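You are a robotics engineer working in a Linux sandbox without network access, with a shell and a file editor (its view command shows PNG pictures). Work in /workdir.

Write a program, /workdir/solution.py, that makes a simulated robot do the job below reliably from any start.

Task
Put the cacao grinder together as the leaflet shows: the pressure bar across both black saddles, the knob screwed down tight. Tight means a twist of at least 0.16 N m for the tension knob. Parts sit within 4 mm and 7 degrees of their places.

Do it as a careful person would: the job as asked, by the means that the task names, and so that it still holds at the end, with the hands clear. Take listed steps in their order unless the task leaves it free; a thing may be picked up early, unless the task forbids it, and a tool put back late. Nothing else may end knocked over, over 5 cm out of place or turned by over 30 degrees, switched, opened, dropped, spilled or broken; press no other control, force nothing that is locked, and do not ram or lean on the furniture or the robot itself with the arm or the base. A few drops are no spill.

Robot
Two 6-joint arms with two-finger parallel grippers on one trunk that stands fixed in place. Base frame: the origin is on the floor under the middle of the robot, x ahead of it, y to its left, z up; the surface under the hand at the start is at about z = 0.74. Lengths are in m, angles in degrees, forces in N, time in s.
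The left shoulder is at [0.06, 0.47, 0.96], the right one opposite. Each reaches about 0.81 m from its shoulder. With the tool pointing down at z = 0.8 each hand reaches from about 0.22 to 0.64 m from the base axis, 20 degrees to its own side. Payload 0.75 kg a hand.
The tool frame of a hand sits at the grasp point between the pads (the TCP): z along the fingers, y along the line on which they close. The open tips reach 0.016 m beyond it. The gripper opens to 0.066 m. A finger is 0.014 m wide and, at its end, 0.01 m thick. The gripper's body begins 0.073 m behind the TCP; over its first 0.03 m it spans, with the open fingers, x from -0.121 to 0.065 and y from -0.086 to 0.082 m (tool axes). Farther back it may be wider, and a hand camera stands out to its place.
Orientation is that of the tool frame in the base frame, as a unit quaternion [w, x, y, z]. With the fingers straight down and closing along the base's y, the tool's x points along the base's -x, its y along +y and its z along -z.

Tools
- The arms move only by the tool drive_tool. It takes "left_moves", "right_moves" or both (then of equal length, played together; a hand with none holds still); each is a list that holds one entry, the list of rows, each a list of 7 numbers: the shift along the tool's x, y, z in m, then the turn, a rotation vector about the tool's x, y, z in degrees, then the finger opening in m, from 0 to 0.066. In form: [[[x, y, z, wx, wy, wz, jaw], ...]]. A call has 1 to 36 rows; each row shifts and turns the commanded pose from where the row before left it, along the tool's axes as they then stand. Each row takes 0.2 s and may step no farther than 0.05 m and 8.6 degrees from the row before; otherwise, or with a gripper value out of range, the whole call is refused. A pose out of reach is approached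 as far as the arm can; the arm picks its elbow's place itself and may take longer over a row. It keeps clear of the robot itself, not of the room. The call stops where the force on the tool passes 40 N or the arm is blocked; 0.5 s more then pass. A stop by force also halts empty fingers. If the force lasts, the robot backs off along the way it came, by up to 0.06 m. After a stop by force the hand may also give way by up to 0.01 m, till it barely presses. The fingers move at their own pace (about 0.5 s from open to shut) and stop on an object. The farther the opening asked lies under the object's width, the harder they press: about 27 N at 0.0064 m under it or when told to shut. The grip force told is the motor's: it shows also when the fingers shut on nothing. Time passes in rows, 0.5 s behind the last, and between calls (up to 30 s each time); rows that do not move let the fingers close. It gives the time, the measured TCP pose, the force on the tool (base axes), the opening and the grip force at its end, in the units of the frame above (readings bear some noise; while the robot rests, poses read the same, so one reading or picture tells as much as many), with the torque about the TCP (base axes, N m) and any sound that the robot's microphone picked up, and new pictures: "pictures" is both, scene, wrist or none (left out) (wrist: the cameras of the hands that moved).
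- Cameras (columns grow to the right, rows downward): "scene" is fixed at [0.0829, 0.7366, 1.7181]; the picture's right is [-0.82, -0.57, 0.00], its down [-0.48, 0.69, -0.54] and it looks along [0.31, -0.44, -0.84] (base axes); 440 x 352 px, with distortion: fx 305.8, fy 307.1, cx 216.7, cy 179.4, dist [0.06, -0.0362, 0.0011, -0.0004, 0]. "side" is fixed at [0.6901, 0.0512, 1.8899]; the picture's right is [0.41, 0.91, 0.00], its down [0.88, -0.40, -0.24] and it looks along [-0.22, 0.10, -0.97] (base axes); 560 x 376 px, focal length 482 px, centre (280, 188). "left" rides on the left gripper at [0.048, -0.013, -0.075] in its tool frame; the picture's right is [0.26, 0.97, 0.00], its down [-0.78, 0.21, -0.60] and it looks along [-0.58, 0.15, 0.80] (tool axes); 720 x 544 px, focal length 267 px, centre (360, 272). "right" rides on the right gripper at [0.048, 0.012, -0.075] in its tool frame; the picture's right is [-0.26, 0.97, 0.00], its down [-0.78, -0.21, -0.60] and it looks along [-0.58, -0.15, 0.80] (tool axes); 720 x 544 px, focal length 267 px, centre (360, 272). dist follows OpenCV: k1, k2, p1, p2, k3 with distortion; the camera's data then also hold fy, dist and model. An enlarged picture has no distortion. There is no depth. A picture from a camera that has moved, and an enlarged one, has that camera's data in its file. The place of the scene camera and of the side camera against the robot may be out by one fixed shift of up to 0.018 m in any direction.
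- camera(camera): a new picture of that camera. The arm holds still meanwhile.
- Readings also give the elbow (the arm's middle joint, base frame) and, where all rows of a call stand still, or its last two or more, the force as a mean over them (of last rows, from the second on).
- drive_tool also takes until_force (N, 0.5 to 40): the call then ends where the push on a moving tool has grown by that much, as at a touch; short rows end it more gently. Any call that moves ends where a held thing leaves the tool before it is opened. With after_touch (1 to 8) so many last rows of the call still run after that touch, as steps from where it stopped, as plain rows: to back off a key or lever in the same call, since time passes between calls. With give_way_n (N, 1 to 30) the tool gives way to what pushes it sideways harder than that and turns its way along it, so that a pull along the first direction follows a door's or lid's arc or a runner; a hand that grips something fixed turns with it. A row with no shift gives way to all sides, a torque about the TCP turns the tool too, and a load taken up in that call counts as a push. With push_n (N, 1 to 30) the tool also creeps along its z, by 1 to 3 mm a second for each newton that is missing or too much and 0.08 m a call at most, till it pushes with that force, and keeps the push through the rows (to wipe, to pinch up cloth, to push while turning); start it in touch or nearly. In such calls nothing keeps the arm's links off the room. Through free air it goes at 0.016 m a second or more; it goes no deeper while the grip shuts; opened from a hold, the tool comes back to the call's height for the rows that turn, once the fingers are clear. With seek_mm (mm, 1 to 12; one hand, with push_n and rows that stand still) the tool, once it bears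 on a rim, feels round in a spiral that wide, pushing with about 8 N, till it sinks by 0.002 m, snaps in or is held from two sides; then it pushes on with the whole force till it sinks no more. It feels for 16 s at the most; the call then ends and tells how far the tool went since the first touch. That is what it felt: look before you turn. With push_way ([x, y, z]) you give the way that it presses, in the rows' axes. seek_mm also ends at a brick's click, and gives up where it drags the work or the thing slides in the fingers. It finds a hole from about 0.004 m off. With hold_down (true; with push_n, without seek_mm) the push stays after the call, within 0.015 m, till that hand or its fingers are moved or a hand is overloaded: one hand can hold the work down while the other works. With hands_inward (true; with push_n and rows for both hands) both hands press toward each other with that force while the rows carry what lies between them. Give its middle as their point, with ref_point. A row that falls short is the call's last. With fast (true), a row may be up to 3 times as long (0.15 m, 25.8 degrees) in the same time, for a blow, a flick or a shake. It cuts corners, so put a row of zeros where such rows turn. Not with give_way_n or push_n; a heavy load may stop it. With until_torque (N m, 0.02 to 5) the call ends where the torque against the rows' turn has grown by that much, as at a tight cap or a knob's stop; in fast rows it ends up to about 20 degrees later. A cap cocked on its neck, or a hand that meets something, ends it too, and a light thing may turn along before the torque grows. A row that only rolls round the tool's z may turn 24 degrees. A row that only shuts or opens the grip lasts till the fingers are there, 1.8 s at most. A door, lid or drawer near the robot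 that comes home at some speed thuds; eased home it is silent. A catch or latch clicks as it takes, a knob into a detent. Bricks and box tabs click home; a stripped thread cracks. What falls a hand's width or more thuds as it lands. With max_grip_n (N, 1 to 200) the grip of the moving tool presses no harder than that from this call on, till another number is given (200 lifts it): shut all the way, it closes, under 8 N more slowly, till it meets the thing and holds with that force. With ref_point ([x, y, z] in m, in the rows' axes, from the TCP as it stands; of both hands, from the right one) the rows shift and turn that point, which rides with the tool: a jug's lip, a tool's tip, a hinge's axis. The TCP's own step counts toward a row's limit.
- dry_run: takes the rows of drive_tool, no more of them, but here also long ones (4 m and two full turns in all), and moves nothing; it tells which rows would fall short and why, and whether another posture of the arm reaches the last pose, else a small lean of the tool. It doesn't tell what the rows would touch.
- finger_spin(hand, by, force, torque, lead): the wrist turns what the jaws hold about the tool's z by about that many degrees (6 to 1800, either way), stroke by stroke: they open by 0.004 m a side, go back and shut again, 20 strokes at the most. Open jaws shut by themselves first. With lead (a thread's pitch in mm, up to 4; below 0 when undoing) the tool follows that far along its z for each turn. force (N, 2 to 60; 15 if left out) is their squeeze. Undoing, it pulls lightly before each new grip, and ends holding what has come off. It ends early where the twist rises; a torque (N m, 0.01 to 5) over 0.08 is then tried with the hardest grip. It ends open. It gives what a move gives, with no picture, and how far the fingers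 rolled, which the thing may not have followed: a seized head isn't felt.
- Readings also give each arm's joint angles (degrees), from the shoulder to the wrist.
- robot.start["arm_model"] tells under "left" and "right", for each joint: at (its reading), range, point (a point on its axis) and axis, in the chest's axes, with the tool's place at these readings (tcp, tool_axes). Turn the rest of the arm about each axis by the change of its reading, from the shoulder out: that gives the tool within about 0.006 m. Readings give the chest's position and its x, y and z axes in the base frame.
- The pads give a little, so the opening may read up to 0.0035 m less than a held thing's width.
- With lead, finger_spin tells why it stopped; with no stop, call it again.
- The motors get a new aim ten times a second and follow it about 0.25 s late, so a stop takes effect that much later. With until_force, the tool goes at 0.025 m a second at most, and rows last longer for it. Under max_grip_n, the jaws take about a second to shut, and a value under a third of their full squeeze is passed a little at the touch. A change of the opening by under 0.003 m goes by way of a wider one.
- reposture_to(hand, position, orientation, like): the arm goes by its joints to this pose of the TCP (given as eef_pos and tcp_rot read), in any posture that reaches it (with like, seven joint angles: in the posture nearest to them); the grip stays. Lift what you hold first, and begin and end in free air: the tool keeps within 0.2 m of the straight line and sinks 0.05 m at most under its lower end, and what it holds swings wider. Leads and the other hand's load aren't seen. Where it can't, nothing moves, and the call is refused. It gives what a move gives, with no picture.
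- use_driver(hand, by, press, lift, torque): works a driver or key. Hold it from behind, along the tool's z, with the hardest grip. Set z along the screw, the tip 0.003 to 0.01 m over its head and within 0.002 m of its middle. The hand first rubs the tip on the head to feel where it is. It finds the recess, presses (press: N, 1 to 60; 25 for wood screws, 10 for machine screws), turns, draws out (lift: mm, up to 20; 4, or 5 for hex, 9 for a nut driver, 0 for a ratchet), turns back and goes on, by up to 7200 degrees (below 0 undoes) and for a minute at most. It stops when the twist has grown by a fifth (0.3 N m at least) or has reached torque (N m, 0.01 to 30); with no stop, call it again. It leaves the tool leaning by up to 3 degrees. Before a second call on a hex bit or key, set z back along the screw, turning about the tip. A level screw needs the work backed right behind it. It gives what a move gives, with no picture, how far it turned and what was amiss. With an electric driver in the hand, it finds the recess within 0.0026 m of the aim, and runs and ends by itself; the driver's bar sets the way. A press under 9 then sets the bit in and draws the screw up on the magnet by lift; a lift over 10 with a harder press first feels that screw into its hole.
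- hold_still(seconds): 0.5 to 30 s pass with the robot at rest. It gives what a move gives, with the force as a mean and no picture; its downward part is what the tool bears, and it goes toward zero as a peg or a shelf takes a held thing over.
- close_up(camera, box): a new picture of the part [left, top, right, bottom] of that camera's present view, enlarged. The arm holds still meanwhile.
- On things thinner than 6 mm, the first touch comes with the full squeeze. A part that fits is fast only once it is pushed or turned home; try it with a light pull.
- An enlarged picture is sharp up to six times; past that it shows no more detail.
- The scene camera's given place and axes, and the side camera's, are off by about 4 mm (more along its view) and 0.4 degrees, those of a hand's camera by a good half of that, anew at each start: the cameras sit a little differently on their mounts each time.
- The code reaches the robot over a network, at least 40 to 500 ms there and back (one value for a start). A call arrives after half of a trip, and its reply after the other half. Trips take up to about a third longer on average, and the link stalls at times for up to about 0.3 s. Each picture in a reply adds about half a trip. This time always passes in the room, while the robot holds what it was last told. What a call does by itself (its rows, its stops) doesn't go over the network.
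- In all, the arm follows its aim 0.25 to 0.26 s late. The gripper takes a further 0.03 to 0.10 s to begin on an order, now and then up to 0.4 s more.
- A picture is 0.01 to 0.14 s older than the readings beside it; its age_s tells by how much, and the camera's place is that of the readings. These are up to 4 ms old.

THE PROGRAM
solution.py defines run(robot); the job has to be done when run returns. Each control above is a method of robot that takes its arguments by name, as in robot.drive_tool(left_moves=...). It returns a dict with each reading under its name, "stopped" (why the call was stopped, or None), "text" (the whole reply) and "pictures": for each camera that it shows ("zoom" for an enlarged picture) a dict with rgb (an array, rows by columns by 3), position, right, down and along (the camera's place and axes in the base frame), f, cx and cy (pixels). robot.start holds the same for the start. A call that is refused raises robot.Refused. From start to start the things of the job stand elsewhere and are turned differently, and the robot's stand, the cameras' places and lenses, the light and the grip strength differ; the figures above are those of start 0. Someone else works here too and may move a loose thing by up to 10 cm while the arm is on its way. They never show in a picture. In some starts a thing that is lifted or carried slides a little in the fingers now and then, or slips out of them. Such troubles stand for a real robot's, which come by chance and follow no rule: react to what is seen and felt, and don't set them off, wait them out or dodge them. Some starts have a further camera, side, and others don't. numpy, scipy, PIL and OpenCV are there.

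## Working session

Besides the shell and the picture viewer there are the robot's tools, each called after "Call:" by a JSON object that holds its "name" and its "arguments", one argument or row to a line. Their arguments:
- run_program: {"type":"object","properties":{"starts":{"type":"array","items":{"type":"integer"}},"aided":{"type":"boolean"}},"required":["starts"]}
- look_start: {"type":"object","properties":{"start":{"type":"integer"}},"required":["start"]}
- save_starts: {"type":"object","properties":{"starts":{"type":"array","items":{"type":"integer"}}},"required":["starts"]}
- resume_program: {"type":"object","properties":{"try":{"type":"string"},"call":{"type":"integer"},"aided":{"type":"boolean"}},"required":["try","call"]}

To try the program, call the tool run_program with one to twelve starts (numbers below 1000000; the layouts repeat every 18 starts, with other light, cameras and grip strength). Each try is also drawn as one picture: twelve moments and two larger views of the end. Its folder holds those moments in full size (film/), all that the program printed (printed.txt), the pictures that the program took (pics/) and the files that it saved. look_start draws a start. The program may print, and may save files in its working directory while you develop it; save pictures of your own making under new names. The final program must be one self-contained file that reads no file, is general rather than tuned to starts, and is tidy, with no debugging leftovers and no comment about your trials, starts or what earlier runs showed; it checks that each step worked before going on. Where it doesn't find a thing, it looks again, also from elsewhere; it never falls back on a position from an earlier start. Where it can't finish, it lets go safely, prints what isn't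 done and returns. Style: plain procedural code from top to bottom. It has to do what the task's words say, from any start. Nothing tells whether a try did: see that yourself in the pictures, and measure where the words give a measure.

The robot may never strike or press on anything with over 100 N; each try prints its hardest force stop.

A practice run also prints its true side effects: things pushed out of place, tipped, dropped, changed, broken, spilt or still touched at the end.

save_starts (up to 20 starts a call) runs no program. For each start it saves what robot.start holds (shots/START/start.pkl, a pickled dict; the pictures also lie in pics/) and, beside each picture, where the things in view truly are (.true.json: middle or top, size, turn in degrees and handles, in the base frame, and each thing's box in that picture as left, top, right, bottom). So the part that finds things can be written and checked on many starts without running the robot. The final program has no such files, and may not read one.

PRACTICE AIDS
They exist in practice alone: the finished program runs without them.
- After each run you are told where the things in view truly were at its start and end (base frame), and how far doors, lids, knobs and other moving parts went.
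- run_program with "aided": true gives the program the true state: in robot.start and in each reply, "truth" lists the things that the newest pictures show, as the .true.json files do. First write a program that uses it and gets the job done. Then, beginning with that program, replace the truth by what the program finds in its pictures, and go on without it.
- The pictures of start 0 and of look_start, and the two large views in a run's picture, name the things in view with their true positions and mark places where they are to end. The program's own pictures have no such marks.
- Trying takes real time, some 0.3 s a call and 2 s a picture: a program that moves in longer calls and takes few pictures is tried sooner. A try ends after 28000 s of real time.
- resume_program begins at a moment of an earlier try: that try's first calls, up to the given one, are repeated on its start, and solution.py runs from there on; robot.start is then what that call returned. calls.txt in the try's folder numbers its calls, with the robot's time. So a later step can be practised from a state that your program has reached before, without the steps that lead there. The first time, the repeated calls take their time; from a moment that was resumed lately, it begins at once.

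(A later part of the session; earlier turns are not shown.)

View /tmp/a.png

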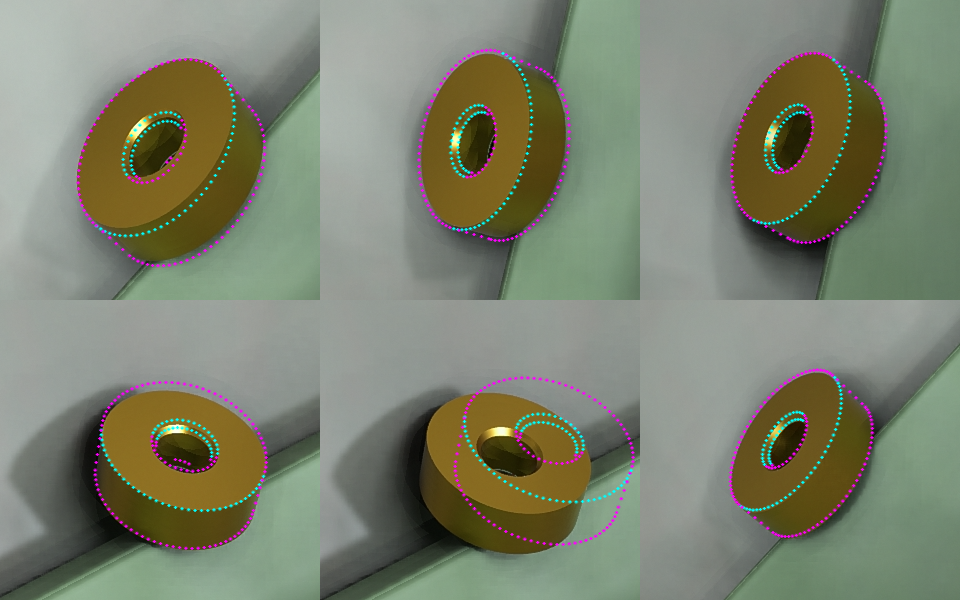

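```bash
cd /workdir && wc -l src/*.py && cat src/p9_main.py
```

```text
    62 src/p0_head.py
   138 src/p1_shape.py
    64 src/p2_parts.py
   216 src/p3_fit.py
   239 src/p4_arm.py
   113 src/p5_calib.py
   414 src/p6_find.py
   489 src/p7_plan.py
   660 src/p8_act.py
   272 src/p9_main.py
  2667 total


# ---------------------------------------------------------------- searching

# Places of the hand, with its heading, slant and spin, from which the cameras take in the whole table.
SURVEY = {
    "left": [(0.33, 0.46, 1.05, 0, 0, 0), (0.45, 0.35, 1.05, -70, 25, 80), (0.33, 0.28, 1.06, 0, -5, 0),
             (0.33, 0, 1.05, -60, 15, -60), (0.4, 0.1, 1.05, 10, 20, -20), (0.5, 0.08, 1.05, -40, 28, -40),
             (0.55, 0.3, 1.05, -20, 10, -20), (0.62, 0.14, 1.05, -30, 45, -150), (0.68, 0.42, 1.04, -5, 35, 160),
             (0.55, 0.62, 1.04, 0, 5, 0), (0.34, 0.68, 1.05, 10, 0, 10)],
    "right": [(0.33, -0.3, 1.05, 0, 0, 0), (0.33, -0.02, 1.05, 55, 12, 55), (0.4, -0.05, 1.05, 10, 25, 20),
              (0.52, -0.08, 1.05, 40, 28, 40), (0.55, -0.32, 1.04, 15, 5, 15), (0.64, -0.2, 1.05, 25, 40, 150),
              (0.42, -0.1, 1.05, 80, 25, -60)],
}


def board_end(arm, views):
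    """How far to the left the board goes; a wall may stand close beyond it."""
    balance_colours(arm, views)
    green = np.uint8(mean_from_above(views, BOARD_TOP)[0][..., 1] > 0.5)
    return np.percentile(GRID[cv2.morphologyEx(green, cv2.MORPH_OPEN, np.ones((8, 8))) > 0][:, 1], 99)


def survey(arms, drawn_back=0.0):
    """Wide and enlarged views of the table from high above it. The arms start and end parked."""
    wide, sharp = [], []
    for arm in arms:
        arm["jaw"] = OPEN
        for x, y, z, heading, slant, spin in SURVEY[arm["hand"]]:
            place = x - drawn_back, y if y < 0.5 else min(y, board_end(arm, wide) - 0.02), z
            follow(arm, [solve(arm["side"], frame(rot(z=heading) @ rot(y=-slant) @ DOWN @ rot(z=spin), place))], rest=2)
            wide.append(take_picture(arm))
            sharp += [enlarged(arm, box) for box in ((20, 0, 380, 272), (340, 0, 700, 272))]
        follow(arm, [ready_joints(arm)])
    return wide, sharp


def first_look(arms):
    """Calibrates the arms and gives the things on the table; none if the big ones are not found."""
    for drawn_back in (0, 0.03, 0.015):
        for arm in arms:
            arm["errors"] = USUAL_ERRORS
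            sync(arm, ready_joints(arm))
        wide, sharp = survey(arms, drawn_back)
        for arm in arms:
            own = [view for view in wide if view["arm"] is arm]
            find_fingers(arm, own)
            balance_colours(arm, [place_view(view) for view in own])
        sharp = [place_view(view) for view in sharp]
        things, sightings = map_big_things(arms, wide, sharp)
        if all(sum(seen["thing"] is thing and seen["miss"] < 8 for seen in sightings) >= 3 for thing in things):
            face_front(named(things, "base")[0], wide, things)
            find_fixtures(wide, wide + sharp, things)
            search_views(arms, things, wide, sharp)
            return things
    return []


def forget(things, thing):
    things[:] = [other for other in things if other is not thing]


def inspect(arms, things, spot, names):
    """Looks closely at the spot from two sides, and adds the thing that lies there if it is of one of these kinds."""
    board, views = named(things, "board")[0], []
    radius = 0.012 + max(SHAPES[name]["reach"] for name in names)
    for _ in range(2):
        views += look_at(arms, things, spot + 0.01 * UP, radius, views)[1:]
    found = sorted(filter(None, (try_kind(name, spot, views, board, all_but(things)) for name in names)), key=doubt)
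    if found and doubt(found[0]) < 0.5 and not any(overlap(found[0], other) for other in all_but(things)):
        things.append({**found[0], "sure": True})


def search_views(arms, things, wide, sharp):
    """Adds the missing things that the views show, with a closer look at doubtful ones and at unexplained spots."""
    board = named(things, "board")[0]
    find_parts(wide, wide + sharp, things)
    for thing in [thing for thing in loose(things) if "share" in thing and not thing.get("sure")]:
        if doubt(thing) > 0.36:
            forget(things, thing)
            inspect(arms, things, np.r_[middle(thing)[:2], surface_at(board, middle(thing))], [thing["name"]])
        thing["sure"] = True
    if missing(things):
        looks = 0
        for spot in promising_spots(*stand_out(wide, board, all_but(things)), board, all_but(things)):
            names = set(kinds_by_colour(spot, wide + sharp, all_but(things))) & set(missing(things))
            if names and looks < 8 and not covered(spot, all_but(things)):
                inspect(arms, things, spot, sorted(names))
                looks += 1


def search(arms, things):
    """Surveys the whole table anew for the missing parts."""
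    park(arms, things)
    search_views(arms, things, *survey(arms, 0.02))


def find_big_again(arms, things, thing):
    """Looks around for the base, the drum or the cradle, and moves what rides on it along. Tells whether it is found."""
    riders, views, found = riders_of(thing, things), [], [(np.eye(4), 0.0)]
    firm = [thing] + named(riders[1:], "drum")
    blockers = placed(all_but(things, *riders))
    for _ in range(2):
        views += look_at(arms, things, middle(thing) * [1, 1, 0] + (BOARD_TOP + 0.06) * UP, 0.12, views)[:1]
    guesses = []
    for view, yaw in itertools.product(views, range(-40, 41, 10) if thing["name"] == "base" else range(0, RESTS[thing["name"]][0][1], 10)):
        motion = upright(thing["pose"], BOARD_TOP) @ turn(z=yaw) @ inv(thing["pose"])
        scene = [(shape, motion @ T) for shape, T in placed(firm)]
        guesses += [(score, slide @ motion) for score, slide in slide_search(view, scene, 0.12, blockers)]
    for _, motion in sorted(guesses, key=lambda guess: -guess[0])[:4]:
        for reach in (0.02, 0.005):
            motion = upright(motion @ thing["pose"], BOARD_TOP) @ inv(thing["pose"])
            scene = [(shape, motion @ T) for shape, T in placed(firm)]
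            step, share, _ = fit(views, scene, spread((30, 30, 1), (0.2, 0.2, 10)), reach, blockers)
            motion = step @ motion
        found.append((motion, share))
    motion, share = max(found, key=lambda pair: pair[1])
    for rider in riders if share > 0.4 else ():
        rider["pose"] = motion @ rider["pose"]
    return share > 0.4


def find_again(arms, things, thing):
    """Looks for a loose thing that isn't where it was thought to be."""
    if thing["name"] in ("drum", "cradle"):
        find_big_again(arms, things, thing)
        return
    forget(things, thing)
    spot, wide, sharp = middle(thing) * [1, 1, 0] + BOARD_TOP * UP, [], []
    for _ in range(2):
        views = look_at(arms, things, spot, 0.12, wide)
        wide, sharp = wide + views[:1], sharp + views[1:]
    if wide:
        search_views(arms, things, wide, sharp)


# ---------------------------------------------------------------- the job

def is_seated(arms, things, thing, goal, views):
    """Looks whether the part sits at the goal, from other sides too if these views don't show it there.

    If it is seen near the goal but out of place, that pose is kept."""
    before, thing["pose"], earlier = thing["pose"], goal, []
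    for _ in range(3):
        views = views or look_at(arms, things, middle(thing), thing["shape"]["reach"] + 0.01, earlier)[1:]
        pose, share = refit(thing, views, things, spread(2, 3), 3 * MM) if views else (goal, 0)
        coloured = thing["name"] not in LOOKS or has_its_colour({**thing, "pose": pose}, views, all_but(things, thing), 0.6)
        if coloured and share > {"ring": 0.72, "runner": 0.42}.get(thing["name"], 0.46):
            if thing["name"] in ROUND + ("runner",):
                pose = pose @ turn(z=rotvec(inv(pose) @ goal)[2])
            distance, angle = gap(pose @ frame(p=thing["shape"]["middle"]), goal @ frame(p=thing["shape"]["middle"]))
            seated = distance < 4 * MM and angle < 7
            thing["pose"] = goal if seated and thing["name"] not in ("cradle", "runner") else pose
            return seated
        views, earlier = [], earlier + views
    thing["pose"] = before
    return None


def carry_out(plan, arms, things):
    """Makes one planned move, and keeps track of the part whatever becomes of it. Gives what went wrong, or None."""
    arm, thing = plan["arm"], plan["thing"]
    park(arms, things, but=arm)
    trouble = pick_up(plan, things) or put_down(plan, things)
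    if not trouble and plan["final"] and thing["name"] == "knob":
        trouble = screw_down(arms, arm, thing, things)
        thing["seated"], thing["tight"] = trouble != "not there", not trouble
    elif not trouble:
        withdraw(arm, max(HOVER, plan["lift"] + 0.012))
    elif arm["held"] and holds(arm):
        lay_down(arm, arms, things)
    elif arm["held"]:
        withdraw(arm, HOVER)
    if trouble in ("seat not there", "stuck"):
        find_big_again(arms, things, named(things, "base")[0])
    if trouble == "lies otherwise" or thing.get("seated"):
        return trouble
    if plan["final"] and thing["name"] != "knob" and norm((thing["pose"] - plan["to"])[:2, 3]) < 0.02:
        goal, views = shift(z=-plan["drop"]) @ plan["to"], [] if trouble else [take_picture(arm, corners_of(thing))]
        found = is_seated(arms, things, thing, goal, views)
        if found is False and views and follow_carrier(plan, views + [take_picture(arm)], things):
            found = is_seated(arms, things, thing, shift(z=-plan["drop"]) @ plan["to"], views)
        thing["seated"] = found
    elif trouble in ("not there", "slipped"):
        found = None
    else:
        found = check_lying(thing, [take_picture(arm, corners_of(thing))], things)
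    if found is None:
        find_again(arms, things, thing)
    return trouble


def make_way(arms, things):
    """Sees to it that every part and every seat can be reached when its turn comes."""
    base, board = named(things, "base")[0], named(things, "board")[0]
    for _ in range(8):
        later, in_the_way, tool = plan_pull(arms, things)
        may_roll_off = [runner for runner in loose(things, "runner") if surface_at(board, middle(runner)) == TABLE]
        plans = (plan_move(arms, things, part, foreseen(later, part["name"])) for part in may_roll_off + in_the_way)
        plan = next((plan for plan in plans if np.isfinite(plan["cost"])), None)
        if plan:
            carry_out(plan, arms, things)
        elif tool is not None and not in_the_way:
            pull_base(arms, things, tool, (named(later, "base")[0]["pose"] - base["pose"])[:3, 3])
            find_big_again(arms, things, base)
        else:
            break
    for _ in range(8):
        plan = plan_fetch(arms, things)
        if not plan:
            break
        carry_out(plan, arms, things)


def fit_part(arms, things, name):
    """Brings one part of this kind to its seat. Tells whether it sits there."""
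    troubles = []
    while len(troubles) < 14:
        if not loose(things, name):
            troubles += ["not found"] * 5
            search(arms, things)
            continue
        plan = min((plan_move(arms, things, part) for part in loose(things, name)), key=lambda option: option["cost"])
        if not np.isfinite(plan["cost"]) or troubles[-3:] == ["missed"] * 3:
            if not troubles or name in ("drum", "cradle") or not drag(arms, things, plan["thing"]):
                find_again(arms, things, plan["thing"])
            troubles.append("out of reach")
            continue
        plan["insist"] = troubles[-2:] == ["lies otherwise"] * 2
        troubles.append(carry_out(plan, arms, things))
        if plan["thing"].get("seated"):
            if name == "scraper" and not loose(things, name):
                square_cradle(plan, arms, things)
            return True
    return False


def open_steps(things):
    return STEPS[sum(bool(thing.get("seated")) for thing in things):]


def work(arms, things):
    """Does what is left of the job, and ends with the hands empty and clear."""
    for arm in arms:
        sync(arm, arm["q"])
        if arm["held"]:
            lay_down(arm, arms, things)
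    if not things:
        things += first_look(arms)
    if things:
        if open_steps(things) == STEPS:
            make_way(arms, things)
        for name in open_steps(things):
            if not fit_part(arms, things, name):
                break
        park(arms, things)


def run(robot):
    arms, things = [make_arm(robot, hand) for hand in ("left", "right")], []
    for _ in range(4):
        try:
            work(arms, things)
            break
        except (robot.Refused, ValueError, IndexError) as error:
            print("Interrupted:", error)
    if open_steps(things):
        print("Not done: these parts are not fitted:", ", ".join(open_steps(things)))
    elif not named(things, "knob")[0].get("tight"):
        print("Not done: the knob is not tight.")
    else:
        print("The grinder is put together and its knob is tight.")
```

```bash
cd /workdir && cat src/p6_find.py
```

```text
# ---------------------------------------------------------------- finding the things

CELL = 3 * MM
GRID = np.stack(np.meshgrid(np.arange(0.2, 0.85, CELL), np.arange(-0.5, 0.95, CELL), indexing="ij"), -1)
TONES = np.float32([[1 / 3, -0.5, 1], [1 / 3, 1, 0], [1 / 3, -0.5, -1]])
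# The ways in which each kind of thing can lie: its tilt (a rotation vector), and after how many degrees about
# the vertical it looks the same again.
RESTS = {
    "ring": [((0, 0, 0), 1), ((40, 0, 0), 360)],
    "seat": [((0, 0, 0), 1), ((40, 0, 0), 360)],
    "spring": [((0, 0, 0), 1), ((90, 0, 0), 180)],
    "knob": [((0, 0, 0), 72), ((180, 0, 0), 72), ((60, 0, 0), 360)],
    "runner": [((0, 90, 0), 180), ((25, 0, 0), 360)],
    "saddle": [((0, 0, 0), 180), ((180, 0, 0), 180), ((90, 0, 0), 360), ((0, 18, 0), 360), ((0, 90, 0), 360)],
    "scraper": [((85, 0, 0), 360), ((0, 0, 0), 180), ((180, 0, 0), 180), ((0, 88, 0), 360), ((97, 0, 0), 360)],
    "bar": [((0, 0, 0), 180), ((90, 0, 0), 180)],
    "cradle": [((0, 0, 0), 180)], "drum": [((0, 0, 0), 1)], "base": [((0, 0, 0), 90)],
    "holder": [((0, 0, 0), 180)], "rest": [((0, 0, 0), 180)],
}


def make_thing(name, pose):
    return {"name": name, "shape": SHAPES[name], "pose": pose}


def named(things, *names):
    return [thing for thing in things if thing["name"] in names]


def all_but(things, *left_out):
    """The things that stand on the board or the table, apart from these."""
    return [thing for thing in things if not any(thing is other for other in left_out) and thing["name"] != "board"]


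def forget_pictures(views, keep=6):
    """Frees the working copies of the pictures when they pile up."""
    if sum(bool(view["blurred"]) for view in views) > keep:
        for view in views:
            view["blurred"].clear()


def surface_at(board, points):
    local = carry(inv(board["pose"]), points)
    return np.where((np.abs(local[..., :2]) < board["shape"]["corners"].max(0)[:2]).all(-1), BOARD_TOP, TABLE)


def resting(shape, R, spot, surface):
    """The pose in which the shape, turned by R, lies on the surface with its middle over the spot."""
    centre = R @ shape["middle"]
    return frame(R, (spot[0] - centre[0], spot[1] - centre[1], surface - (shape["corners"] @ R[2]).min()))


def upright(T, height):
    return frame(swing(T[:3, 2], UP) @ T[:3, :3], (*T[:2, 3], height))


def shows(view, points, things=()):
    """Which points lie in the picture with nothing known in front of them."""
    flat, eye = points.reshape(-1, 3), view["pose"][:3, 3]
    good = in_picture(view, project(view, flat)) & ((flat - eye) @ view["pose"][:3, 2] > 0.02)
    for shape, T in in_the_way(view["blockers"] + placed(things), eye, flat[good]):
        good[good] = first_hit(shape, T, eye, flat[good] - eye) > 1
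    return good.reshape(points.shape[:-1])


def tones(view, pixels):
    """Brightness, greenness and warmth at these pixels; the table has (0, 0, 0) and the board a greenness of 1."""
    return (sample(blurred(view, 0.8), pixels) @ TONES - view["arm"]["grey"]) / view["arm"]["vivid"]


def from_above(view, height, things=()):
    """The picture's tones laid out at this height, and where they are valid."""
    points = np.dstack([GRID, np.broadcast_to(height, GRID.shape[:2])])
    sight = view["pose"][:3, 3] - points
    valid = (unit(sight)[..., 2] > 0.5) & (norm(sight, axis=-1) < 0.6)
    valid[valid] = shows(view, points[valid], things)
    return tones(view, project(view, points)), cv2.erode(np.uint8(valid), np.ones((3, 3))) > 0


def smooth(image, sigma):
    return cv2.GaussianBlur(np.float32(image), (0, 0), sigma / CELL)


def mean_from_above(views, height, things=()):
    """The views' average tones from above, and how many views went into it."""
    total, count = 0, 0
    for view in views:
        image, valid = from_above(view, height, things)
        total, count = total + image * valid[..., None], count + valid
    return total / np.maximum(count, 1)[..., None], count


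def balance_colours(arm, views):
    """Keeps how the two big surfaces, the grey table and the green board, look to this arm's camera."""
    arm["grey"], arm["vivid"] = 0, 1
    seen = np.vstack([image[valid & (GRID[..., 0] > 0.3)] for image, valid in (from_above(view, TABLE) for view in views)])
    green = seen[:, 1] > np.mean(np.percentile(seen[:, 1], [25, 92]))
    arm["grey"] = np.median(seen[~green], axis=0)
    arm["vivid"] = np.r_[1, [np.median(seen[green, 1]) - arm["grey"][1]] * 2]


def rough_spots(views):
    """Where the base, the drum and the cradle about are, told by their colours."""
    image, count = mean_from_above(views, BOARD_TOP + 0.05)
    light, green, warm = np.moveaxis(image, -1, 0)
    near = smooth(green > 0.5, 0.08) > 0.15
    ways = np.radians(np.arange(0, 360, 15))
    around = [np.roll(smooth(light, 0.006), (round(0.088 / CELL * np.cos(a)), round(0.088 / CELL * np.sin(a))), (0, 1))
              for a in ways]
    spots = {}
    for name, score in (("cradle", smooth(-warm, 0.03)), ("base", np.percentile(around, 25, axis=0) - smooth(light, 0.025)),
                        ("drum", smooth(np.minimum(-light, 0.5) - 0.5 * np.abs(green), 0.04))):
        free = near & (GRID[..., 0] > 0.36) & (count > 0)
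        for spot in spots.values():
            free &= norm(GRID - spot, axis=-1) > 0.15
        spots[name] = GRID[free][score[free].argmax()]
    return spots


def find_board(views, things):
    image, count = mean_from_above(views, BOARD_TOP, things)
    green = cv2.morphologyEx(np.uint8(image[..., 1] > 0.5), cv2.MORPH_OPEN, np.ones((4, 4)))
    for thing in things:
        green |= norm(GRID - thing["pose"][:2, 3], axis=-1) < 0.04
    _, labels, stats, _ = cv2.connectedComponentsWithStats(cv2.morphologyEx(green, cv2.MORPH_CLOSE, np.ones((15, 15))))
    (x, y), sides, angle = cv2.minAreaRect(np.float32(GRID[labels == 1 + stats[1:, 4].argmax()]))
    board = make_thing("board", frame(rot(z=angle + 90 * (sides[0] < sides[1])), (x, y, BOARD_TOP)))
    board["pose"] = fit(views, placed([board]), spread((20, 20, 0.01), (0.001, 0.001, 3)), 0.012, placed(things))[0] @ board["pose"]
    return board


def map_big_things(arms, wide, sharp):
    """Finds the base, the drum, the cradle and the board, and calibrates the arms on them."""
    things = []
    for name, spot in rough_spots(wide).items():
        poses = [frame(rot(z=yaw), (*spot, BOARD_TOP)) for yaw in np.arange(0, RESTS[name][0][1], 10)]
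        views = clear_views(wide, np.r_[spot, BOARD_TOP + 0.05], 0.07, [], 4)
        things.append(make_thing(name, max(poses, key=lambda T: sum(
            score for view in views for score, _ in slide_search(view, [(SHAPES[name], T)], 0.07)))))
    for reach, views in ((0.07, wide), (0.03, wide), (0.008, wide), (0.006, sharp), (0.003, sharp)):
        if len(things) == 3 and views is sharp:
            things.append(find_board(wide, things))
        sightings = []
        for view in views:
            sightings += filter(None, (sighting(view, thing, things, reach) for thing in things))
            view["blurred"].clear()
        calibrate(arms, things, sightings)
        for view in wide + sharp:
            place_view(view)
    for thing in things:
        thing["pose"] = upright(thing["pose"], BOARD_TOP)
    return things, sightings


def stand_out(views, board, things):
    """How clearly each place on the table differs from the bare surface in all the views that show it."""
    height = surface_at(board, np.dstack([GRID, GRID[..., 0]]))
    total, count = 0.3 * np.log(0.1), 0.3
    for view in views:
        image, valid = from_above(view, height + 2 * MM, things + [board])
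        for surface in (height == TABLE, height == BOARD_TOP):
            usual = np.median(image[surface & valid], axis=0) if (surface & valid).sum() > 300 else None
            valid &= ~surface | (usual is not None)
            image[surface] -= 0 if usual is None else usual
        bare = valid * np.exp(-norm(image / [0.6, 0.4, 0.6], axis=-1) ** 2)
        image -= smooth(image * bare[..., None], 0.025) / (smooth(bare, 0.025)[..., None] + 0.02)
        fine = image[..., 0] - smooth(image[..., 0], 0.004)
        odd = np.hypot(norm(image / [1.2, 1.2, 2.5], axis=-1), np.sqrt(smooth(fine ** 2 * valid, 0.003)) / 0.3)
        total, count = total + valid * np.log(np.minimum(odd, 1) + 0.05), count + valid
    return np.exp(total / count), height


def clear_views(views, point, radius, things, count):
    """The sharpest views, from different places, in which the surroundings of the point are not hidden."""
    around = point + radius * np.array([(0, 0, 0), (1, 0, 0), (-1, 0, 0), (0, 1, 0), (0, -1, 0), (0, 0, 0.7)])
    worth = []
    for view in views:
        sight = view["pose"][:3, 3] - point
        sharpness = min(view["f"] / norm(sight), 5000) ** 0.5
        worth.append(shows(view, around, things).mean() ** 2 * sharpness * np.clip(unit(sight)[2] + 0.2, 0, 1))
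    chosen = []
    for i in np.argsort(worth)[::-1]:
        if worth[i] > 0.3 * max(worth) and all(gap(views[i]["pose"], other["pose"])[0] > 0.02 for other in chosen):
            chosen.append(views[i])
    return chosen[:count]


def look_of(thing, views, others):
    """The middle tones of what the views show where the thing should be, and how much its brightness changes in 1.2 mm."""
    found = [np.zeros((1, 4))]
    for view in views:
        outline, eye = project(view, carry(thing["pose"], thing["shape"]["corners"])), view["pose"][:3, 3]
        pixels = np.stack(np.meshgrid(*np.linspace(outline.min(0), outline.max(0), 24).T), -1).reshape(-1, 2)
        rays = pixel_rays(view, pixels)
        depth = first_hit(thing["shape"], thing["pose"], eye, rays)
        on = np.flatnonzero(depth < 9)
        on = on[shows(view, eye + rays[on] * depth[on, None], others)]
        steps = np.array([(0, 0), (1, 0), (0, 1), (-1, 0), (0, -1)]) * 1.2 * MM * view["f"] / norm(middle(thing) - eye)
        seen = tones(view, pixels + steps[:, None])[:, on]
        found.append(np.column_stack([seen[0], np.abs(seen[1:] - seen[0])[..., 0].mean(0)]))
    return np.median(np.vstack(found), axis=0)


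def stone_blackened(view, point):
    """The view with the speckled stone near the point painted black, which leaves only its outline."""
    zoom = min(1, 1.6 * norm(point - view["pose"][:3, 3]) / (view["f"] * MM))
    light = cv2.resize(blurred(view, 0.8).mean(2), None, fx=zoom, fy=zoom, interpolation=cv2.INTER_AREA)
    per_mm = zoom * view["f"] * MM / norm(point - view["pose"][:3, 3])
    gx, gy = cv2.Sobel(light, -1, 1, 0) * per_mm / 8, cv2.Sobel(light, -1, 0, 1) * per_mm / 8
    xx, xy, yy = (cv2.GaussianBlur(product, (0, 0), 1.3 * per_mm) for product in (gx * gx, gx * gy, gy * gy))
    speckled = np.uint8((xx + yy) / 2 - np.hypot((xx - yy) / 2, xy) > 0.04 ** 2)
    for way, size in ((cv2.MORPH_CLOSE, 3), (cv2.MORPH_OPEN, 8), (cv2.MORPH_ERODE, 2)):
        speckled = cv2.morphologyEx(speckled, way, cv2.getStructuringElement(cv2.MORPH_ELLIPSE, (int(size * per_mm) | 1,) * 2))
    speckled = cv2.resize(255 * speckled, view["rgb"].shape[1::-1]) > 127
    return {**view, "rgb": view["rgb"] * ~speckled[..., None], "blurred": {}}


def lying_prior():
    """What is known of a pose from its lying on the table, where it may lean on something."""
    return spread((10, 10, 4), (6, 6, 20))


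def laid_flat(shape, T, board):
    """The pose close to T in which the shape lies flat on the board or the table; None if there is none."""
    faces = ConvexHull(shape["corners"]).equations[:, :3] @ T[:3, :3].T
    R, centre = swing(faces[faces[:, 2].argmin()], -UP) @ T[:3, :3], carry(T, shape["middle"])
    flat = resting(shape, R, centre, surface_at(board, centre))
    return flat if abs(carry(flat, shape["middle"])[2] - centre[2]) < 6 * MM and gap(flat, T)[1] < 15 else None


def fit_lying(shape, T, views, board, blockers, reach):
    """The share of edges found and the pose in which a loose thing is seen; it lies flat unless it clearly doesn't."""
    motion, share = best_fit(views, [(shape, T)], lying_prior(), reach, blockers)
    results = [(share, share, motion @ T)]
    for flat in (laid_flat(shape, motion @ T, board), laid_flat(shape, T, board)):
        if flat is not None:
            motion, share = best_fit(views, [(shape, flat)], spread((8, 8, 1), (0.5, 0.5, 15)), reach, blockers)
            results.append((share + 0.07, share, motion @ flat))
    return max(results, key=lambda result: result[0])[1:]


def put_at(thing, T, board):
    """Sets the thing's pose, exactly on its surface unless one side of it clearly lies higher than the other."""
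    flat = laid_flat(thing["shape"], T, board)
    leans = flat is None or np.ptp(thing["shape"]["corners"] @ (flat - T)[2, :3]) > 8 * MM
    thing["pose"] = T if leans else flat


def identify(name, spot, reach, views, board, others):
    """The pose in which a thing of this kind near the spot best fits the views, and its share of edges found."""
    shape, blockers, guesses = SHAPES[name], placed(others), []
    views = clear_views(views, spot + UP * 0.01, 0.6 * shape["reach"], others, 3)
    if not views:
        return 0.0, None
    eye, plain = views[0]["pose"][:3, 3], [stone_blackened(view, spot) if name == "runner" else view for view in views]
    for tilt, period in RESTS[name]:
        for yaw in np.arange(0, period, 15 if shape["reach"] < 0.05 else 10):
            R = rot(z=yaw) @ rot(*tilt)
            T = resting(shape, R, spot, spot[2])
            for score, slide in slide_search(plain[0], [(shape, T)], reach, blockers, 2):
                sight = carry(slide @ T, shape["middle"]) - eye
                for surface in (BOARD_TOP, TABLE):
                    height = carry(T, shape["middle"])[2] + surface - spot[2]
                    at = eye + sight * (height - eye[2]) / sight[2]
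                    if surface in surface_at(board, at + 0.012 * np.array([(1, 1, 0), (-1, -1, 0), (1, -1, 0), (-1, 1, 0)])):
                        guesses.append((score, resting(shape, R, at, surface)))
    guesses = [(score + sum(found[0] for view in plain[1:] for found in slide_search(view, [(shape, T)], 4 * MM, blockers)), T)
               for score, T in sorted(guesses, key=lambda guess: -guess[0])[:16]]
    results = [(0.0, None)]
    for _, T in sorted(guesses, key=lambda guess: -guess[0])[:4]:
        motion, share, _ = fit(views, [(shape, T)], lying_prior(), 6 * MM, blockers, most=150)
        results.append((share, motion @ T))
    share, T = max(results, key=lambda result: result[0])
    return fit_lying(shape, T, views, board, blockers, 3 * MM) if share > 0.2 else (share, T)


# Lowest and highest brightness, greenness and warmth of each kind of loose thing, and how many there are.
LOOKS = {
    "scraper": ((-1.2, -3, 3.5), (0.5, -0.9, 10), 2), "seat": ((-1.2, 1.1, 3.5), (0.6, 3.5, 11), 2),
    "bar": ((-0.1, -0.6, -1.4), (1.5, 0.5, 0.9), 1), "ring": ((0.1, -0.5, -1.2), (1.5, 0.6, 1), 1),
    "knob": ((-2, -0.5, -1.2), (-0.25, 0.4, 0.5), 1), "saddle": ((-2, -0.5, -1.2), (-0.2, 0.4, 0.5), 2),
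    "runner": ((-1, -0.4, -0.7), (0.15, 0.35, 0.7), 2), "spring": ((-0.9, -0.3, -0.7), (0.3, 0.6, 0.7), 1),
}
WOOD = (-0.5, -0.4, 1.6), (0.6, 0.9, 5)
GRAINY = {"runner": 0.25, "spring": 0.15}  # stone and coils look grainy, and show fewer of their edges by this share


def find_fixtures(wide, views, things):
    """Adds the holder and the rest as obstacles. They are the two big patches of wood."""
    board, found = named(things, "board")[0], []
    image = mean_from_above(wide, BOARD_TOP + 0.015, all_but(things))[0]
    wooden = cv2.morphologyEx(np.uint8(((WOOD[0] < image) & (image < WOOD[1])).all(-1)), cv2.MORPH_OPEN, np.ones((5, 5)))
    _, labels, stats, _ = cv2.connectedComponentsWithStats(wooden)
    for label, name in itertools.product(1 + np.argsort(-stats[1:, 4])[:3], ("holder", "rest")):
        spot = np.r_[GRID[labels == label].mean(0), BOARD_TOP]
        if surface_at(board, spot) == BOARD_TOP:
            found.append((*identify(name, spot, 0.02, views, board, all_but(things)), name))
    for share, T, name in sorted(found, key=lambda option: -option[0]):
        if share > 0.3 and not named(things, name) and not covered(T[:3, 3], all_but(things)):
            things.append(make_thing(name, upright(T, BOARD_TOP)))


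def find_leaflet(odd, board):
    """The leaflet as an obstacle: the biggest patch behind the board, leaning away from the robot."""
    far = board["pose"][0, 3] + board["shape"]["corners"][:, 1].max()
    patch = np.uint8((odd > 0.15) & (GRID[..., 0] > far + 0.02))
    patch = cv2.morphologyEx(cv2.morphologyEx(patch, cv2.MORPH_CLOSE, np.ones((3, 3))), cv2.MORPH_OPEN, np.ones((13, 13)))
    count, labels, stats, _ = cv2.connectedComponentsWithStats(patch)
    if count < 2:
        return []
    outline = cv2.convexHull(np.float32(GRID[labels == 1 + stats[1:, 4].argmax()]))[:, 0]
    corners = [(x + lean, y, TABLE + height) for x, y in outline for lean, height in ((0, 0), (0.075, 0.27))]
    return [{"name": "leaflet", "shape": model(hull(np.array(corners) / MM)), "pose": np.eye(4)}]


def promising_spots(odd, height, board, things):
    """The middles of the patches that stand out, clearest first, apart from what is known."""
    odd = smooth(cv2.morphologyEx(np.float32(odd), cv2.MORPH_OPEN, np.ones((3, 3))), 0.006)
    front = board["pose"][0, 3] - board["shape"]["corners"][:, 1].max()
    peaks = (odd >= cv2.dilate(odd, np.ones((7, 7)))) & (odd > 0.16) & (GRID[..., 0] > front - 0.015)
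    spots = np.column_stack([GRID[peaks], height[peaks]])[np.argsort(-odd[peaks])]
    return [spot for spot in spots if not covered(spot, things)]


def covered(spot, things, margin=4 * MM):
    return any(cv2.pointPolygonTest(cv2.convexHull(np.float32(carry(T, shape["corners"])[:, :2])),
                                    spot[:2].tolist(), True) > -margin for shape, T in placed(things))


def kinds_by_colour(spot, views, things):
    """The kinds whose colour shows around the spot."""
    patch = spot + 3 * MM * np.array([[(x, y, 1) for x in range(-3, 4) for y in range(-3, 4)]])
    seen = [tones(view, project(view, patch))[0] for view in clear_views(views, spot + UP * 0.005, 0.01, things, 3)]
    seen = np.vstack(seen) if seen else np.full((1, 3), np.inf)
    return [name for name, (low, high, _) in LOOKS.items()
            if ((seen + 0.15 > low) & (seen - 0.15 < high)).all(1).mean() > 0.08]


def has_its_colour(thing, views, others, margin=0.0):
    look, (low, high, _) = look_of(thing, views, others), LOOKS[thing["name"]]
    grainy = look[3] > 0.06 - margin
    return (look[:3] + margin > low).all() and (look[:3] - margin < high).all() and (grainy or thing["name"] not in GRAINY)


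def try_kind(name, spot, views, board, things):
    """The thing of this kind that lies at the spot, if one fits there in shape and colour; else None."""
    share, T = identify(name, spot, 0.006 + SHAPES[name]["reach"], views, board, things)
    thing = {**make_thing(name, T), "share": share}
    if share < min(enough(thing), 0.38):
        return None
    put_at(thing, T, board)
    views = clear_views(views, middle(thing), 0.6 * thing["shape"]["reach"], things, 3)
    return thing if has_its_colour(thing, views, things) and covered(spot, [thing], 0.012) else None


def missing(things):
    return [name for name, (_, _, count) in LOOKS.items() if len(named(things, name)) < count]


def find_parts(wide, views, things):
    """Adds the missing parts that the views show to the list: sure finds at once, then the best of the rest."""
    board = named(things, "board")[0]

    def accept(thing):
        if thing["name"] in missing(things) and not any(overlap(thing, other) for other in all_but(things)):
            things.append(thing)

    for kinds in (set(LOOKS) - {"spring"}, set(LOOKS)):
        odd, height = stand_out(wide, board, all_but(things))
        if not named(things, "leaflet"):
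            things += find_leaflet(odd, board)
        doubtful = []
        for spot in promising_spots(odd, height, board, all_but(things))[:40]:
            others, wanted = all_but(things), kinds & set(missing(things))
            if wanted and not covered(spot, others):
                names = [name for name in kinds_by_colour(spot, views, others) if name in wanted]
                found = sorted(filter(None, (try_kind(name, spot, views, board, others) for name in names)), key=doubt)
                if found and doubt(found[0]) < 0.4:
                    accept(found[0])
                doubtful += found
                forget_pictures(views, 8)
        for thing in sorted(doubtful, key=doubt):
            accept(thing)


def doubt(thing):
    """The share of a thing's edges that were not found, allowing for the kinds that show fewer."""
    return 1 - thing["share"] - GRAINY.get(thing["name"], 0)


def enough(thing):
    """The share of its edges that must be found for a thing to count as seen."""
    return {"runner": 0.25, "spring": 0.3, "bar": 0.34}.get(thing["name"], 0.42)


def overlap(thing, other):
    """Whether the two take up the same room, by a good part of the smaller one."""
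    small, big = sorted((thing, other), key=lambda one: one["shape"]["reach"])
    points = carry(inv(big["pose"]) @ small["pose"], (small["shape"]["corners"] + small["shape"]["middle"]) / 2)
    planes = ConvexHull(big["shape"]["corners"]).equations
    return ((points @ planes[:, :3].T + planes[:, 3]).max(1) < 0).mean() > 0.3


def face_front(base, views, things):
    """Turns the base's frame so that the side with the red button is its front."""
    patch = MM * np.array([(x, -101, z) for x in range(30, 62, 3) for z in range(20, 60, 3)])
    redness = []
    for T in (base["pose"] @ turn(z=yaw) for yaw in (0, 90, 180, 270)):
        points = carry(T, patch)
        seen = [tones(view, project(view, points)[None])[0, shows(view, points, things)] for view in views]
        redness.append((sum(((found[:, 2] > 2.5) & (found[:, 1] < -0.6)).sum() for found in seen), T))
    base["pose"] = max(redness, key=lambda pair: pair[0])[1]
```

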